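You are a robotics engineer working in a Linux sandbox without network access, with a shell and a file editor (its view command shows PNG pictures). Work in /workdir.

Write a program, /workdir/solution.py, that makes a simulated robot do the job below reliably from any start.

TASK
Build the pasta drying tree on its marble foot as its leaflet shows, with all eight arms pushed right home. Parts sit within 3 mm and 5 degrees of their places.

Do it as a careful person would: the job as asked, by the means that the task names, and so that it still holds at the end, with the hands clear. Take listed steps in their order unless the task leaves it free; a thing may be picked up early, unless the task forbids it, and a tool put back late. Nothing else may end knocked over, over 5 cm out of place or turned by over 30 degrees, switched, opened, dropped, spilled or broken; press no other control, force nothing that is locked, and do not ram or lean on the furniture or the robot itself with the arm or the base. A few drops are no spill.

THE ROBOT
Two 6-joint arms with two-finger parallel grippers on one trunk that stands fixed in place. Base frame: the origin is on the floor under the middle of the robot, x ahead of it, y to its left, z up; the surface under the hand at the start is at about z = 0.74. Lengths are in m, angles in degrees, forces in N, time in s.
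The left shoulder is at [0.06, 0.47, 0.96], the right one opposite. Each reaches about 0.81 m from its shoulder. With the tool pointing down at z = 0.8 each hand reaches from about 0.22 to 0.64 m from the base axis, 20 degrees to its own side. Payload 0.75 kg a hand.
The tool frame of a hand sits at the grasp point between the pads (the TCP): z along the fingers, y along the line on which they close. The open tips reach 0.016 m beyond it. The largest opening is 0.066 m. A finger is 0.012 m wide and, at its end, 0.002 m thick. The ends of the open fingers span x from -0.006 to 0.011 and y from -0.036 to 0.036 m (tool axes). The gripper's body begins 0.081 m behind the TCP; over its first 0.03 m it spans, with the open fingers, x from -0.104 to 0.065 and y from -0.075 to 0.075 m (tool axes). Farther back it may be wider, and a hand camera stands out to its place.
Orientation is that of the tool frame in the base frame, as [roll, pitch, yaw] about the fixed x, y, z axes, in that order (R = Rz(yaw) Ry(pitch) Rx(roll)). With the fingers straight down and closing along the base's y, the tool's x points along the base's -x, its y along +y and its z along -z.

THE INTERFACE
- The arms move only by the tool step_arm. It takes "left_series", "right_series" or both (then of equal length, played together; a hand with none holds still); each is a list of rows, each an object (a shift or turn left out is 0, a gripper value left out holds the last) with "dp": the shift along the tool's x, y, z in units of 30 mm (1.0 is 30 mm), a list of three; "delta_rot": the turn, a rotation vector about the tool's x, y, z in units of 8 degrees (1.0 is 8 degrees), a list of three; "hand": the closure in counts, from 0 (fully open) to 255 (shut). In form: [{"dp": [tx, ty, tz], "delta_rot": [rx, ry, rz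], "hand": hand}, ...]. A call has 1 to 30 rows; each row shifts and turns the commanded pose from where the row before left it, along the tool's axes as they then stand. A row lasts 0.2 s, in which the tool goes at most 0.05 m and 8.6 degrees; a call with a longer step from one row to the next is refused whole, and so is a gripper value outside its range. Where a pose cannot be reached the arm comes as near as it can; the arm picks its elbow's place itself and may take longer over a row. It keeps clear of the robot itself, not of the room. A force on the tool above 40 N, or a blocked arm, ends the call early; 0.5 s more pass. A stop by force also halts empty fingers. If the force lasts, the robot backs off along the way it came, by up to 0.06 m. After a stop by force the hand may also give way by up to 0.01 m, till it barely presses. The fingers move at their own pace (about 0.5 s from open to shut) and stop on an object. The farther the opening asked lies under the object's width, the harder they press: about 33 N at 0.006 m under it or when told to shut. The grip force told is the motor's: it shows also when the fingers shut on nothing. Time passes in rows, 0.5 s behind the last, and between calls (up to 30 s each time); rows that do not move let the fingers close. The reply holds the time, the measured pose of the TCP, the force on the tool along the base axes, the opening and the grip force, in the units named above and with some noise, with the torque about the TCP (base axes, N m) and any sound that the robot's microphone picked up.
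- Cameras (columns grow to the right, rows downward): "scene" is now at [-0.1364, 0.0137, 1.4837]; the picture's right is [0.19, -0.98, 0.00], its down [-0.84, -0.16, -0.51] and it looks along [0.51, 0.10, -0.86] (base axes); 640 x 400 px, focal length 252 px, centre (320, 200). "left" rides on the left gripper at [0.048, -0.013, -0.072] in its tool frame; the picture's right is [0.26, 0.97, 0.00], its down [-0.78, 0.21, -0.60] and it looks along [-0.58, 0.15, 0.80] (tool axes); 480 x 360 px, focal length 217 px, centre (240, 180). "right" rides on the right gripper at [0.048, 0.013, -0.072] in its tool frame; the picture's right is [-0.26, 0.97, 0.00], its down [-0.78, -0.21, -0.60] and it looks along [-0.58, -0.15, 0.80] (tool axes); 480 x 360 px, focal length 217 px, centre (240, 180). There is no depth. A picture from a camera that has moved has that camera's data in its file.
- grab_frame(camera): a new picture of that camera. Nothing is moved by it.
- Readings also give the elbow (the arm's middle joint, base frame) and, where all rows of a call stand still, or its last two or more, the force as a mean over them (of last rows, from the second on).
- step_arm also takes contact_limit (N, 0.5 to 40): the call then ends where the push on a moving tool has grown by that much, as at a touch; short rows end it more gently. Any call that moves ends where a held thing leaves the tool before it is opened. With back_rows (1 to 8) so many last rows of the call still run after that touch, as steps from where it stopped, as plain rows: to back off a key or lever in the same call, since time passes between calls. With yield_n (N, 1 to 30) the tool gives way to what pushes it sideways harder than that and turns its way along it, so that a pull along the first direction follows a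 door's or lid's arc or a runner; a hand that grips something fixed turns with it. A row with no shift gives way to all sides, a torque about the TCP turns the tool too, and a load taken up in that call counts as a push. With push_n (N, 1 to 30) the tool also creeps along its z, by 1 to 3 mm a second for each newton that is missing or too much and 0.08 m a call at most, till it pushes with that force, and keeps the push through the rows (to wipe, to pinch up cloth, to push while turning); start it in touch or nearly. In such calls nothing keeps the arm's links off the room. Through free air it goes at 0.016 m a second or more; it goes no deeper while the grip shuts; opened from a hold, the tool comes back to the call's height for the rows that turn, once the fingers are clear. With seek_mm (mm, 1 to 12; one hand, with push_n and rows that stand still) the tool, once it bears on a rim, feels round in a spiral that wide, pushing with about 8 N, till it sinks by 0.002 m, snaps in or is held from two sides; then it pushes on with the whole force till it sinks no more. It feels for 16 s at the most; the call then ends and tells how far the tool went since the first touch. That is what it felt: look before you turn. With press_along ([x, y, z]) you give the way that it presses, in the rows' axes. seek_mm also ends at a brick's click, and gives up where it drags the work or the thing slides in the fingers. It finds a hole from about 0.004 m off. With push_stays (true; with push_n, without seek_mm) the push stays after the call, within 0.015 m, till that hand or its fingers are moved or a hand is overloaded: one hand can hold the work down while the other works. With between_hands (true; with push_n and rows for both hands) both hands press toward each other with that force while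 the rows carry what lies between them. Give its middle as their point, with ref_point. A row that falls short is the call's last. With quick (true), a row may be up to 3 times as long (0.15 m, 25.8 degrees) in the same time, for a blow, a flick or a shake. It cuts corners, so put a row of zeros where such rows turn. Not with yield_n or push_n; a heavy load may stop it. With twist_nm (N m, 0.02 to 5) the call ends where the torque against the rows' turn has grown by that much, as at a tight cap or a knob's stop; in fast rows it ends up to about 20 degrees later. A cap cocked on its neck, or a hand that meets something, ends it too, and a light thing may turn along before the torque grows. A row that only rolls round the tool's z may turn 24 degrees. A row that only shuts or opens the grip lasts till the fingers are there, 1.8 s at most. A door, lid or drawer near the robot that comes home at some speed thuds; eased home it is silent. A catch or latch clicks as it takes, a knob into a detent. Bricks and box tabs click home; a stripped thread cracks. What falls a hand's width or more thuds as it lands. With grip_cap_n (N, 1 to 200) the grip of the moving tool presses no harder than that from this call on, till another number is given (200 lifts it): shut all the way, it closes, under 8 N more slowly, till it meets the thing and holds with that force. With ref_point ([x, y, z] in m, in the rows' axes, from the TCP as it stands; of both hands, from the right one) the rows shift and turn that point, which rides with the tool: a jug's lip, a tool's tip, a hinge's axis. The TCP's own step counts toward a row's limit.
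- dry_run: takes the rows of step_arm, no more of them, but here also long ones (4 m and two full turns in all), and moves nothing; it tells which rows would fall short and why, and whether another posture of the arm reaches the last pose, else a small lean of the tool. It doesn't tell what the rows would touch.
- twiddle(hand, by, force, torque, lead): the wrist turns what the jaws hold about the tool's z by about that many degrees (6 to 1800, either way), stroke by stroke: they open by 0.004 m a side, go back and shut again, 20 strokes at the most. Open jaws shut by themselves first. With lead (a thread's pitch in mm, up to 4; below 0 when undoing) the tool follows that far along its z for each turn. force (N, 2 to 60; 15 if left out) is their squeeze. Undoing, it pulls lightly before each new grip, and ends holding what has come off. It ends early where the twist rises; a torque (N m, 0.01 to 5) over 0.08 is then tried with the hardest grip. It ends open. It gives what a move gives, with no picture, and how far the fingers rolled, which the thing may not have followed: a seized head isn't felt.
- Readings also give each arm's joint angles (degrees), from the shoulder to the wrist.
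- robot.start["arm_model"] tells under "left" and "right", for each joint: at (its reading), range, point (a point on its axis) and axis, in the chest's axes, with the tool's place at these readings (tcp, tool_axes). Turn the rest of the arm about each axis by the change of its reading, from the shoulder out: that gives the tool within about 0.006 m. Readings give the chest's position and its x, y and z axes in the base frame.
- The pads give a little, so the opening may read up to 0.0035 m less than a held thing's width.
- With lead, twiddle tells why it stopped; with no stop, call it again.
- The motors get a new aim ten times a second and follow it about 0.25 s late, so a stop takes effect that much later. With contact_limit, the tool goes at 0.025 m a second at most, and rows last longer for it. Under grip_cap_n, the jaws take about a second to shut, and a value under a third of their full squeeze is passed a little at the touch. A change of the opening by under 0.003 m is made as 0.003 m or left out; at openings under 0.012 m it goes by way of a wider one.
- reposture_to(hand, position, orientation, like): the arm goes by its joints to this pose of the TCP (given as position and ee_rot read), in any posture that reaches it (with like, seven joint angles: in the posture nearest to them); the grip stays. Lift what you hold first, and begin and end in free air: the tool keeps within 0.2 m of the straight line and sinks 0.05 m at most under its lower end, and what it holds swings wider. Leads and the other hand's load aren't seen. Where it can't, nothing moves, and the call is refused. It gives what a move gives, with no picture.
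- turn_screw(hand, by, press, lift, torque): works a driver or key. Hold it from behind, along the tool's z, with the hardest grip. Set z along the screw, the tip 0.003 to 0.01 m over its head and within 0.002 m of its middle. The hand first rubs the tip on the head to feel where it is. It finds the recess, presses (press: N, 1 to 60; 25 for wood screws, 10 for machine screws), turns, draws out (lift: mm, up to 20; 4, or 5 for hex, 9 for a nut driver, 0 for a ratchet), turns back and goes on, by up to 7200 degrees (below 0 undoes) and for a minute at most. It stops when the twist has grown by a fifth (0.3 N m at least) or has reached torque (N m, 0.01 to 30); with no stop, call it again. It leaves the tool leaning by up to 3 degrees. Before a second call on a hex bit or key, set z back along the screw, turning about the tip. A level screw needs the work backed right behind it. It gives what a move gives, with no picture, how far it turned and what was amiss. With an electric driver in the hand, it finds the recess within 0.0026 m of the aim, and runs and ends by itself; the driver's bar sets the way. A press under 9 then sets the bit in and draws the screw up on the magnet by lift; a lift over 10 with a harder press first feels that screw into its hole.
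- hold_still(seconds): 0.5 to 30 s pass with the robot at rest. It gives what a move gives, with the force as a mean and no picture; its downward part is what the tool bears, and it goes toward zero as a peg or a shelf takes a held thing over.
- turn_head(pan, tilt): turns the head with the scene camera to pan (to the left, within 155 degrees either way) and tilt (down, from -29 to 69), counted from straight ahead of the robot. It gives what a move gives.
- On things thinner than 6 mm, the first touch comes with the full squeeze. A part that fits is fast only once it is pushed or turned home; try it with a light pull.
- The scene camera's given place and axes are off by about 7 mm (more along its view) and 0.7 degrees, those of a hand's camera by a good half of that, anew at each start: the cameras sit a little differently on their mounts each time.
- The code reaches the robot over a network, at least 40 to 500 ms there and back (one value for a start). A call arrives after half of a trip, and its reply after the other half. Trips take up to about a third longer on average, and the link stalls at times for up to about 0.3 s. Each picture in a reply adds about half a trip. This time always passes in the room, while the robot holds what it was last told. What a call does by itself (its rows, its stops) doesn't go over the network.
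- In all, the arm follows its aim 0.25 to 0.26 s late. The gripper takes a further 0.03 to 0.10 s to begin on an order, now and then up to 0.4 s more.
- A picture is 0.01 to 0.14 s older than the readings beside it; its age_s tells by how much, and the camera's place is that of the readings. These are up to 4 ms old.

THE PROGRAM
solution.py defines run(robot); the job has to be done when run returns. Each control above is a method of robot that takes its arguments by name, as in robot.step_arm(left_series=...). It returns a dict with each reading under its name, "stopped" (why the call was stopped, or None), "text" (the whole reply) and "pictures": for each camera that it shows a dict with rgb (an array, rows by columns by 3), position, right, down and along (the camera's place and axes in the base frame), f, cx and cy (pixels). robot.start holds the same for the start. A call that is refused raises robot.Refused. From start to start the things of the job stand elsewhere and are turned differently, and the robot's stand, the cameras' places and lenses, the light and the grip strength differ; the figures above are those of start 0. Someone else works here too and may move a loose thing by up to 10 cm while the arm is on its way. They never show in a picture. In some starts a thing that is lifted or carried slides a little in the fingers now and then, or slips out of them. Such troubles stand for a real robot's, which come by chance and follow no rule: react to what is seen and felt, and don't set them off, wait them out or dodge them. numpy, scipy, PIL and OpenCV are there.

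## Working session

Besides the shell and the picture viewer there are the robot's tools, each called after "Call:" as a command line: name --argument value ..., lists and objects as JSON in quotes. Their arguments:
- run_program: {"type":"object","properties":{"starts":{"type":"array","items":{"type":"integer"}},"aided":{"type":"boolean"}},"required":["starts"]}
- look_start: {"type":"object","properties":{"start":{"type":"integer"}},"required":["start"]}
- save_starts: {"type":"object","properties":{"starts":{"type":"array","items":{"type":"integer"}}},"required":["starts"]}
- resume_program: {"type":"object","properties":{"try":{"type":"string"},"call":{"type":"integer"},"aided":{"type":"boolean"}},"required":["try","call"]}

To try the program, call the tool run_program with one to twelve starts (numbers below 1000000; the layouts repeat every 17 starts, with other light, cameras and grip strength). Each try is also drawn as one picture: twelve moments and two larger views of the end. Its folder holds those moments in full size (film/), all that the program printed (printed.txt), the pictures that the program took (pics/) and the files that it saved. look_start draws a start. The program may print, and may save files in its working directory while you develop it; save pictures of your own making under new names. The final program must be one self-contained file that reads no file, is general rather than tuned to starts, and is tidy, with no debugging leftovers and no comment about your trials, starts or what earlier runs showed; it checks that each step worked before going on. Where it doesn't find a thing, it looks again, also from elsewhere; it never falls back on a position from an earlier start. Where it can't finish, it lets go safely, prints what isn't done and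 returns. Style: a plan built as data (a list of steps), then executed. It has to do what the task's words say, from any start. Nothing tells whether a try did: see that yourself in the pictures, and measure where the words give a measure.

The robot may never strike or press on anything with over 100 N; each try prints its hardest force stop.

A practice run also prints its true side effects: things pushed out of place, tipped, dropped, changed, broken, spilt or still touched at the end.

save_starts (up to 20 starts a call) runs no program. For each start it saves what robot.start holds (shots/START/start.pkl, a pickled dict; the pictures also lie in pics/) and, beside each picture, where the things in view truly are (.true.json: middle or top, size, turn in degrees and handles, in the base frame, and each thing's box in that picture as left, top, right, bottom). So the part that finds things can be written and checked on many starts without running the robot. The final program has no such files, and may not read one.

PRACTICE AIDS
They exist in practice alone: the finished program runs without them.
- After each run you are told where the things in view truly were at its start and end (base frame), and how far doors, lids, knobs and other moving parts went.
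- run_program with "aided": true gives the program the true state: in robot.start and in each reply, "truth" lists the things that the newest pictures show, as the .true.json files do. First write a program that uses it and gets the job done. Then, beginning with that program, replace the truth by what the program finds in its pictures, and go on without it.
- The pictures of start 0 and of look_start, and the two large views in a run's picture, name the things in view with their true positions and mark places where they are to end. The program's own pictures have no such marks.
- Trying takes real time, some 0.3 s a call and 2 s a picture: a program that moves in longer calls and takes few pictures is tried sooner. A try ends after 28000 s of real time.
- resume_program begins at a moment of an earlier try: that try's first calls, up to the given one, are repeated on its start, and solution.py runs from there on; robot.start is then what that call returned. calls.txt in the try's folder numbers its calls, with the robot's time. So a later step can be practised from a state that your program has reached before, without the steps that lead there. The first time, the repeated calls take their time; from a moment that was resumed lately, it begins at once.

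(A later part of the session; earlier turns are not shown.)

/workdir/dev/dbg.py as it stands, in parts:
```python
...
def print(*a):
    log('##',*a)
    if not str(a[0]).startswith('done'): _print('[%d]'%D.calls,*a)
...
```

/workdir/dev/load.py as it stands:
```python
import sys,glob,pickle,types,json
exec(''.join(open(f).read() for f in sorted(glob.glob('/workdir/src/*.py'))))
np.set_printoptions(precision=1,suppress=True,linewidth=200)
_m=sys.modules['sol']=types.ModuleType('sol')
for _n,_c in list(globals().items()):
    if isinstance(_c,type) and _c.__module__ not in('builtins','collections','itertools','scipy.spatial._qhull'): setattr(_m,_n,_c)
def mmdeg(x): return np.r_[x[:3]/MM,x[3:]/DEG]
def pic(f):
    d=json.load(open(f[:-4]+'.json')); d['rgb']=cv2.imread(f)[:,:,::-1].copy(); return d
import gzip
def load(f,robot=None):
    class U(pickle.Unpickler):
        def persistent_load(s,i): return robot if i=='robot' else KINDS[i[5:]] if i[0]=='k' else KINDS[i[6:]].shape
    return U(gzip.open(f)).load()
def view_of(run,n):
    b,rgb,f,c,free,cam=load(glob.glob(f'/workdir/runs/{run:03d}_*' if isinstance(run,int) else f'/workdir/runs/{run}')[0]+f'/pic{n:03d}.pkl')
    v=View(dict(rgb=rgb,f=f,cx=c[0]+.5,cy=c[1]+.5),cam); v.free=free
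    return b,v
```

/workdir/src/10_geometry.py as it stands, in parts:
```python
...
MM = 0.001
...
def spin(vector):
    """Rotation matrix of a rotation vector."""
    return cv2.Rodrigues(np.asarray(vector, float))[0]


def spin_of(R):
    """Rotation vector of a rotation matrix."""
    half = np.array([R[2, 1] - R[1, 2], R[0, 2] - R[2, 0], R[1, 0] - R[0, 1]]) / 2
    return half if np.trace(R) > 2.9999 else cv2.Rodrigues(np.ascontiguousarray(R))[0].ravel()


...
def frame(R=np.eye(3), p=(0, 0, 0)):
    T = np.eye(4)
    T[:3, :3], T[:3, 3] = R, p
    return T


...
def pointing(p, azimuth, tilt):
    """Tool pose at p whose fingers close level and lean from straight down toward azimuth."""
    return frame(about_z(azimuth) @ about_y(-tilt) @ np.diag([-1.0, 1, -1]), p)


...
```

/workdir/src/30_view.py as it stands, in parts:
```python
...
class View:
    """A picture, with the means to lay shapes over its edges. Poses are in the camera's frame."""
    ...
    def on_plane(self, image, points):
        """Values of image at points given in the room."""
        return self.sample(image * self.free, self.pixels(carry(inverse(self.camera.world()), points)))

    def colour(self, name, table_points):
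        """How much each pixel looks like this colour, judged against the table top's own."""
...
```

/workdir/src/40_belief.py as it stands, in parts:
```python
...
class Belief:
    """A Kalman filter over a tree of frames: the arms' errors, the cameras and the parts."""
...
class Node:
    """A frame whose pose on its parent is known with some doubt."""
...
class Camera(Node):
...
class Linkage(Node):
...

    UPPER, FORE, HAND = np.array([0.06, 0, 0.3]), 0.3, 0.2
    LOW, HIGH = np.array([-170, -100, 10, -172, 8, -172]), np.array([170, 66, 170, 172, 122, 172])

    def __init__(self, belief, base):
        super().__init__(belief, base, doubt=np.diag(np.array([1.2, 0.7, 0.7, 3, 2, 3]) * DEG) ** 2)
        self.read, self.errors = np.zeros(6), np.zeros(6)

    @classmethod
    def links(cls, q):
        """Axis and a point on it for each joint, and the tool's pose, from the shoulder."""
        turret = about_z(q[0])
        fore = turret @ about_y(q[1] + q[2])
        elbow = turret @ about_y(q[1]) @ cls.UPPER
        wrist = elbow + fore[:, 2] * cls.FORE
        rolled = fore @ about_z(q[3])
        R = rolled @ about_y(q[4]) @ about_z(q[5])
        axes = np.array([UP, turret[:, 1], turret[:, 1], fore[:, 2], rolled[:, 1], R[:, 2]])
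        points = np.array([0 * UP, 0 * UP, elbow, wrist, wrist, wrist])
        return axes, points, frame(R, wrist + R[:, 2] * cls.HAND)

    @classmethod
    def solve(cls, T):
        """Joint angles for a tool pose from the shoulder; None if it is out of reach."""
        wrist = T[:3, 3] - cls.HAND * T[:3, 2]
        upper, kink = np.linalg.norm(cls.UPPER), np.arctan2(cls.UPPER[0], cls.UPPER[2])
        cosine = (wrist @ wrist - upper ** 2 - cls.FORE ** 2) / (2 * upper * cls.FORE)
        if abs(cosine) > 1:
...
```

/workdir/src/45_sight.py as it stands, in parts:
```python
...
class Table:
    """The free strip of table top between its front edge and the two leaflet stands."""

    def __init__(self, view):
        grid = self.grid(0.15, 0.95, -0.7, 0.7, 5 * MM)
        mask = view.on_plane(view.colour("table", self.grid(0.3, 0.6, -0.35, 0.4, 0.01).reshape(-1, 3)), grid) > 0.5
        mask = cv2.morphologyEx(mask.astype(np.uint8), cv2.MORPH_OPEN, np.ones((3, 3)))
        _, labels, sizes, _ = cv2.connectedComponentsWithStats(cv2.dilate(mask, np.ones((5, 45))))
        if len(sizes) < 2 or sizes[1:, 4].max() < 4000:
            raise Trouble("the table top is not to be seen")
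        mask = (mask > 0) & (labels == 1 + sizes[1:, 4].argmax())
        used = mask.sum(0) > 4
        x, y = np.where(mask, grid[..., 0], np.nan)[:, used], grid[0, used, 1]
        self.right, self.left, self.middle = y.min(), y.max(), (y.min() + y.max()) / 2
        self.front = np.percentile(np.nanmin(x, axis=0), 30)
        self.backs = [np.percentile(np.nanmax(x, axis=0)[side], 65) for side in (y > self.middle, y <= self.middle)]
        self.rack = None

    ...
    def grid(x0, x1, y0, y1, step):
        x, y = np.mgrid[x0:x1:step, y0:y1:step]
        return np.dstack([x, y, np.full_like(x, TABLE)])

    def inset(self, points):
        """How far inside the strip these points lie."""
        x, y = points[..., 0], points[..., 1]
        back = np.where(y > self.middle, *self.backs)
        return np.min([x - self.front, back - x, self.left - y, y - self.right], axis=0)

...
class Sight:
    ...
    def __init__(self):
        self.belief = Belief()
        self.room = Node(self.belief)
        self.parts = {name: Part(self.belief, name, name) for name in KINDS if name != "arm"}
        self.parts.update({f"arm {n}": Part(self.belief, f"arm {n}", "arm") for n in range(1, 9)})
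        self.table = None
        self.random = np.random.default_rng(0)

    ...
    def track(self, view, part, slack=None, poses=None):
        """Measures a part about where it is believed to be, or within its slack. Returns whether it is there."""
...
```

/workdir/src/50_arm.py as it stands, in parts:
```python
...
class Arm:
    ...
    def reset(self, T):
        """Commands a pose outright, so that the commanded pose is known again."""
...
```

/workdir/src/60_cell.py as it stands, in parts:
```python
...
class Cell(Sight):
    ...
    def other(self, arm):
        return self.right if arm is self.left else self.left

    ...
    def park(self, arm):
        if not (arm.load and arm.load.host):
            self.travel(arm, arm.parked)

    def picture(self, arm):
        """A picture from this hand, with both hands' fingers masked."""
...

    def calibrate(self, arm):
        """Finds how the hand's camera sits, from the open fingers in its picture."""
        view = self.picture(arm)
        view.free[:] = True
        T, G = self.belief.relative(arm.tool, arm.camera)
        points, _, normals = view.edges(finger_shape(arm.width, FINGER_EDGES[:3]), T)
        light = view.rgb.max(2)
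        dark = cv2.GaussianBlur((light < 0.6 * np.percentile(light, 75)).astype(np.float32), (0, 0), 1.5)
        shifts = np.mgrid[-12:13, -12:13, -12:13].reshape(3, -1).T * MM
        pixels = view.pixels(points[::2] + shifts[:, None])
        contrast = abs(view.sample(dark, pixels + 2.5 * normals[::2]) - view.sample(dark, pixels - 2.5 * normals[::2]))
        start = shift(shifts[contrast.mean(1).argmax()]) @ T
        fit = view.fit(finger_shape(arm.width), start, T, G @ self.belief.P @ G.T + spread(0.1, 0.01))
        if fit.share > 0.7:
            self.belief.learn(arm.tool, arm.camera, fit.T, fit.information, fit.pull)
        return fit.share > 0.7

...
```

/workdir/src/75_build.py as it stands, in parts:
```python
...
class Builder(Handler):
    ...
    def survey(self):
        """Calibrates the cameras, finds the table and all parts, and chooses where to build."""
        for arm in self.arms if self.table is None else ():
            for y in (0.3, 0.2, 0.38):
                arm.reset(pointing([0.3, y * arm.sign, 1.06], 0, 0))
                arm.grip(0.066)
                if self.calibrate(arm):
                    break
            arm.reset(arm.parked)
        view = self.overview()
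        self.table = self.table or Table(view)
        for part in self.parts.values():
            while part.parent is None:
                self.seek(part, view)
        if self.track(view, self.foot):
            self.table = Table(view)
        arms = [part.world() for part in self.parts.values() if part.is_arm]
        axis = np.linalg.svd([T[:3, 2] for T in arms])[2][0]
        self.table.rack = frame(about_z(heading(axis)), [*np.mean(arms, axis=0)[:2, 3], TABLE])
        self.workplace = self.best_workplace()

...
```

View /tmp/m.png

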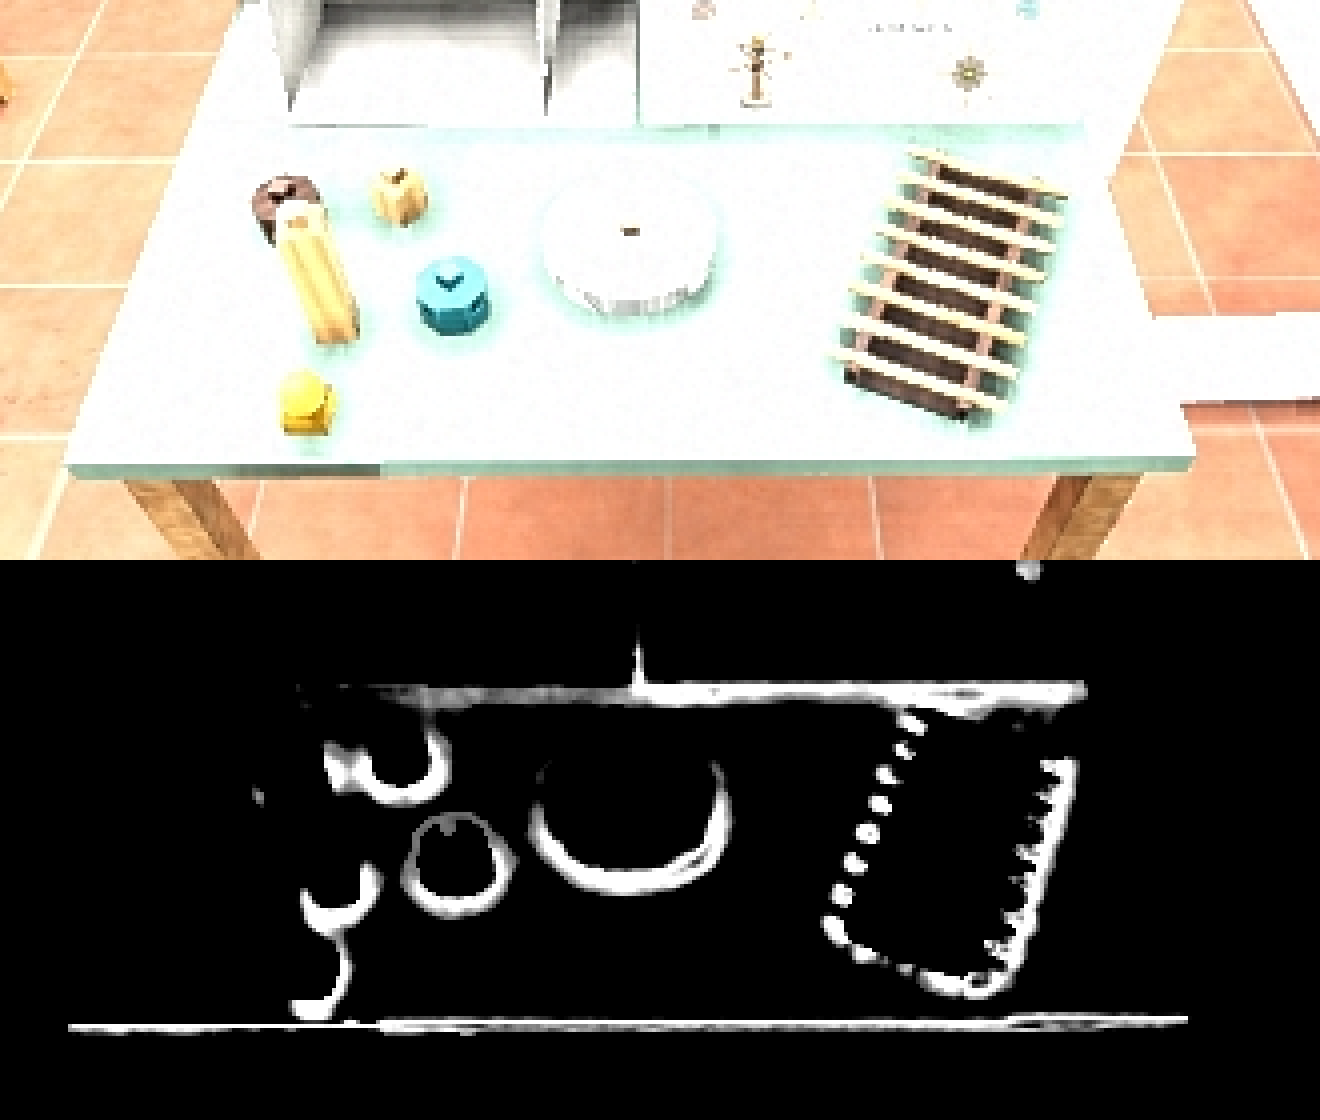

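```bash
cd /workdir && export OMP_NUM_THREADS=1 OPENBLAS_NUM_THREADS=1 && python - <<'E'
exec(open('/workdir/dev/load.py').read())
import os
def stat(f):
    d=pic(f); C=np.c_[d['right'],d['down'],d['along']]
    g=Table.grid(0.36,0.52,-0.1,0.35,0.005).reshape(-1,3)
    p=(g-d['position'])@C; px=np.round(p[:,:2]/p[:,2:]*d['f']+[d['cx'],d['cy']]).astype(int)
    ok=(px>=0).all(1)&(px[:,0]<d['rgb'].shape[1])&(px[:,1]<d['rgb'].shape[0])
    c=d['rgb'][px[ok,1],px[ok,0]].astype(float)
    c=c[c[:,1]>90]
    return np.median(c,axis=0) if len(c) else np.zeros(3)
seen={}
for r in sorted(glob.glob('runs/*_start*')):
    s=int(r.split('start')[1])
    fs=sorted(glob.glob(r+'/pics/0[01]?_scene.png'))
    fs=[f for f in fs if abs(json.load(open(f[:-4]+'.json'))['along'][2]+0.766)<0.03 and not f.endswith('000_scene.png')]
    if fs and s not in seen: seen[s]=stat(fs[0])
v=sorted(seen.items(),key=lambda e:-e[1].sum())
print(len(v)); print([(s,c.astype(int).tolist()) for s,c in v[:16]]); print([(s,c.astype(int).tolist()) for s,c in v[-4:]])
sh={int(os.path.basename(d)):stat(glob.glob(d+'/pics/*scene.png')[0]) for d in glob.glob('shots/*')}
v=sorted(sh.items(),key=lambda e:-e[1].sum()); print(len(v)); print([(s,c.astype(int).tolist()) for s,c in v[:12]])
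print([(s,sh[s].astype(int).tolist(),seen[s].astype(int).tolist()) for s in sh if s in seen])
for f in sorted(glob.glob('runs/052_start269/pics/*scene.png'))[:3]: print(f,stat(f))
E
for r in runs/04[68]_* runs/052_*; do grep -m1 workplace $r/log.txt | sed 's/.*table//' | tr -d '[]' | awk -v r=$r '{printf "%s f%d L%d R%d; ", substr(r,15), $1, $2-$1, $3-$1}'; done
```

```text
127
[(269, [254, 255, 254]), (30, [222, 253, 234]), (1002, [214, 251, 243]), (52, [212, 233, 222]), (214, [206, 229, 218]), (1000, [203, 230, 216]), (247, [208, 227, 210]), (58, [201, 226, 211]), (1004, [199, 227, 208]), (45, [193, 227, 213]), (222, [202, 222, 208]), (231, [199, 222, 208]), (202, [197, 223, 208]), (230, [197, 218, 207]), (249, [190, 218, 210]), (32, [202, 220, 195])]
[(11, [149, 177, 157]), (229, [141, 171, 156]), (203, [127, 167, 153]), (266, [116, 132, 120])]
117
[(121, [203, 232, 225]), (158, [208, 232, 218]), (129, [212, 229, 211]), (119, [199, 230, 220]), (133, [198, 222, 210]), (187, [199, 222, 203]), (179, [198, 219, 203]), (151, [187, 217, 211]), (198, [191, 216, 206]), (172, [207, 219, 185]), (141, [191, 219, 201]), (168, [185, 223, 201])]
[(3, [176, 196, 183], [177, 197, 183]), (8, [172, 201, 174], [179, 207, 183]), (5, [184, 209, 197], [186, 212, 199]), (9, [169, 189, 172], [168, 188, 171]), (2, [173, 192, 182], [179, 197, 187]), (11, [144, 172, 151], [149, 177, 157]), (13, [173, 191, 176], [173, 190, 175]), (6, [186, 214, 194], [192, 219, 200]), (14, [169, 190, 175], [172, 193, 178]), (65, [158, 179, 154], [161, 181, 156]), (142, [172, 203, 192], [177, 207, 197]), (7, [168, 196, 181], [178, 204, 189]), (0, [155, 180, 156], [156, 181, 157]), (10, [168, 202, 192], [176, 207, 199]), (15, [165, 191, 176], [163, 190, 174]), (12, [170, 193, 169], [174, 197, 174]), (16, [169, 196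, 180], [167, 195, 179]), (4, [168, 185, 160], [174, 191, 166]), (1, [153, 185, 179], [153, 185, 179])]
runs/052_start269/pics/000_scene.png [254. 255. 254.]
runs/052_start269/pics/009_scene.png [254. 255. 254.]
runs/052_start269/pics/045_scene.png [254. 255. 254.]
239 f280 L370 R375; 240 f275 L380 R395; 241 f220 L335 R323; 242 f280 L380 R375; 243 f230 L380 R390; 244 f220 L390 R375; 245 f225 L330 R335; 246 f230 L370 R370; 247 f330 L375 R375; 248 f380 L380 R375; 249 f290 L370 R365; 250 f230 L380 R395; 1002 f236 L363 R368; 1008 f233 L377 R392; 260 f230 L375 R395; 261 f230 L375 R370; 262 f220 L330 R340; 263 f230 L370 R370; 264 f325 L380 R380; 265 f380 L375 R375; 266 f290 L370 R375; 267 f230 L380 R400; 268 f275 L370 R360; 270 f275 L385 R390; 271 f225 L375 R375; 
```

View /workdir/runs/052_start269/film.png

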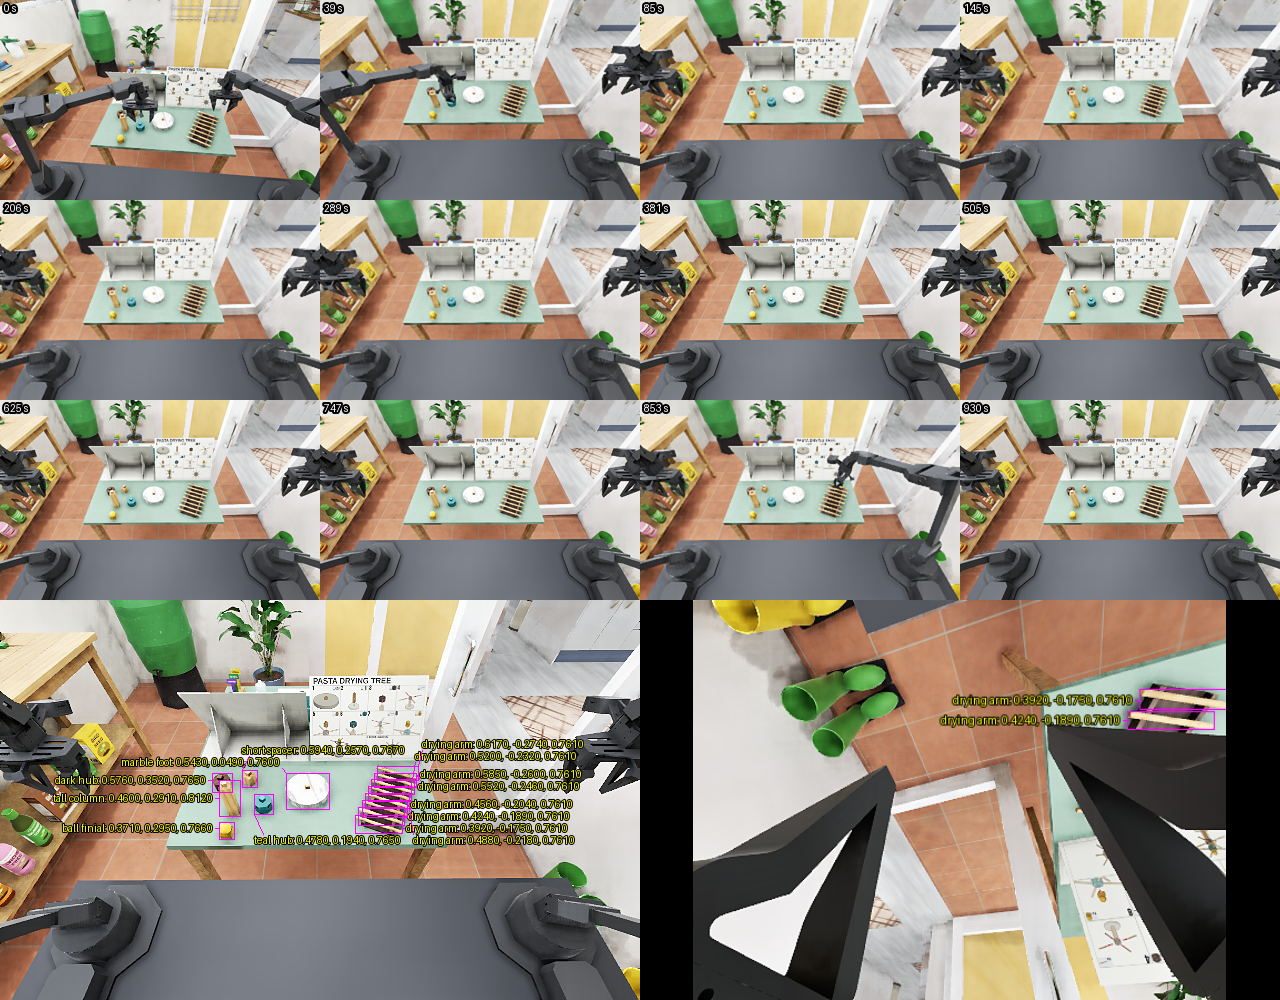

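```bash
cd /workdir && export OMP_NUM_THREADS=1 OPENBLAS_NUM_THREADS=1 && python - <<'E'
exec(open('/workdir/dev/load.py').read())
import os
probe=Table.grid(0.3,0.6,-0.35,0.4,0.01).reshape(-1,3)
def view(f):
    d=pic(f); b=Belief(); room=Node(b); cam=Camera(b,room,frame(spin(spin_of(np.c_[d['right'],d['down'],d['along']])),d['position'])); return View(d,cam)
seen={};hand={}
for r in sorted(glob.glob('runs/*_start*')):
    s=int(r.split('start')[1])
    fs=sorted(glob.glob(r+'/pics/0[01]?_scene.png'))
    fs=[f for f in fs if abs(json.load(open(f[:-4]+'.json'))['along'][2]+0.766)<0.03 and not f.endswith('000_scene.png')]
    if fs and s not in seen:
        v=view(fs[0]); seen[s]=(v.on_plane(v.colour('table',probe)*(v.rgb[...,1]<252),probe).mean(), v.on_plane(v.colour('table',probe),probe).mean())
print([(s,round(a,2),round(b,2)) for s,(a,b) in sorted(seen.items(),key=lambda e:e[1][0])[:14]])
for r in sorted(glob.glob('runs/*_start*'))+glob.glob('shots/*'):
    s=int(r.split('start')[1]) if 'runs' in r else int(r[6:])
    for side in ('left','right'):
        f=r+f'/pics/000_{side}.png'
        if os.path.exists(f) and (s,side) not in hand:
            v=view(f); c=np.array([v.on_plane(v.rgb[...,k].astype(float),probe) for k in range(3)]).T; c=c[c[:,1]>60]
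            if len(c)>50: hand[s,side]=np.percentile(c,60,axis=0).astype(int).tolist()
v=sorted(hand.items(),key=lambda e:-sum(e[1])); print(len(v),v[:10],v[-5:])
E
ls -d runs/*_start142 runs/*_start65 runs/*_start30
```

```text
[(269, np.float32(0.06), np.float32(0.12)), (30, np.float32(0.27), np.float32(0.62)), (1002, np.float32(0.29), np.float32(0.58)), (10, np.float32(0.5), np.float32(0.5)), (61, np.float32(0.51), np.float32(0.51)), (54, np.float32(0.52), np.float32(0.52)), (27, np.float32(0.53), np.float32(0.53)), (1013, np.float32(0.53), np.float32(0.53)), (241, np.float32(0.53), np.float32(0.53)), (207, np.float32(0.53), np.float32(0.53)), (214, np.float32(0.53), np.float32(0.53)), (65, np.float32(0.54), np.float32(0.54)), (235, np.float32(0.55), np.float32(0.55)), (20, np.float32(0.55), np.float32(0.55))]
449 [((65, 'left'), [254, 255, 254]), ((218, 'left'), [253, 255, 252]), ((142, 'left'), [236, 255, 253]), ((214, 'left'), [222, 244, 233]), ((250, 'right'), [222, 247, 229]), ((212, 'right'), [222, 246, 219]), ((212, 'left'), [214, 242, 220]), ((269, 'left'), [218, 237, 217]), ((1009, 'left'), [209, 235, 225]), ((133, 'left'), [208, 237, 223])] [((100, 'left'), [147, 138, 118]), ((4, 'right'), [120, 145, 133]), ((185, 'left'), [147, 128, 106]), ((15, 'left'), [144, 116, 93]), ((134, 'left'), [145, 110, 82])]
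runs/024_start30
runs/026_start65
runs/033_start142
runs/033_start65
runs/034_start65
```

```bash
cd /workdir && python - <<'E'
def sub(p,a,b):
    s=open(p).read(); assert s.count(a)==1,(p,a); open(p,'w').write(s.replace(a,b))
sub('src/45_sight.py','''    def __init__(self, view):
        grid = self.grid(0.15, 0.95, -0.7, 0.7, 5 * MM)
        mask = view.on_plane(view.colour("table", self.grid(0.3, 0.6, -0.35, 0.4, 0.01).reshape(-1, 3)), grid) > 0.5
''','''    def __init__(self, views):
        grid = self.grid(0.15, 0.95, -0.7, 0.7, 5 * MM)
        mask = np.any([view.on_plane(view.colour("table", self.ahead()), grid) > 0.5 for view in views], axis=0)
''')
sub('src/45_sight.py','''    def inset(self, points):
''','''    @classmethod
    def ahead(cls):
        """Points ahead of the robot, most of which lie on the table wherever it stands."""
        return cls.grid(0.3, 0.6, -0.35, 0.4, 0.01).reshape(-1, 3)

    @classmethod
    def shows_in(cls, view):
        """Whether the top's colour shows in a picture, which may be too bright for that."""
        return view.on_plane(view.colour("table", cls.ahead()) * (view.rgb[..., 1] < 252), cls.ahead()).mean() > 0.2

    def inset(self, points):
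''')
sub('src/60_cell.py','''    def calibrate(self, arm):
''','''    def lookouts(self):
        """Pictures of the whole table from the hands, one after the other."""
        for arm in self.arms if self.table else ():
            self.park(arm)
        for arm in self.arms:
            for tilt in (0, 30):
                arm.reset(pointing([0.3, 0.25 * arm.sign, 1.1], 0, tilt))
                yield self.picture(arm)
            arm.reset(arm.parked)

    def chart(self, overview):
        """Finds the table's edges in the head's picture, else with the hands."""
        return Table([overview] if Table.shows_in(overview) else self.lookouts())

    def calibrate(self, arm):
''')
sub('src/75_build.py','''        self.table = self.table or Table(view)
''','''        self.table = self.table or self.chart(view)
''')
sub('src/75_build.py','''        if self.track(view, self.foot):
            self.table = Table(view)
''','''        self.track(view, self.foot)
        self.table = self.chart(view)
''')
E
grep -n "Table(" dev/*.py src/*.py | cut -c1-140
tools/exp.sh "MAXFAIL=4" "D.stop_after=0" "
def _chart(s, overview):
    f=lambda t: np.array([t.front,*t.backs,t.left,t.right])/MM
    t=Table(s.lookouts())
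    print('hands',f(t),'head',f(Table([overview])),Table.shows_in(overview))
    return t
Cell.chart=_chart"
```

```text
dev/bench_find.py:14:    try: b.table=Table(View(p,b.head))
dev/fake.py:55:    s.head.place(s.room,frame(spin(spin_of(np.c_[p['right'],p['down'],p['along']])),p['position']),spread(1,1)); s.table=Tabl
src/60_cell.py:94:        return Table([overview] if Table.shows_in(overview) else self.lookouts())
```

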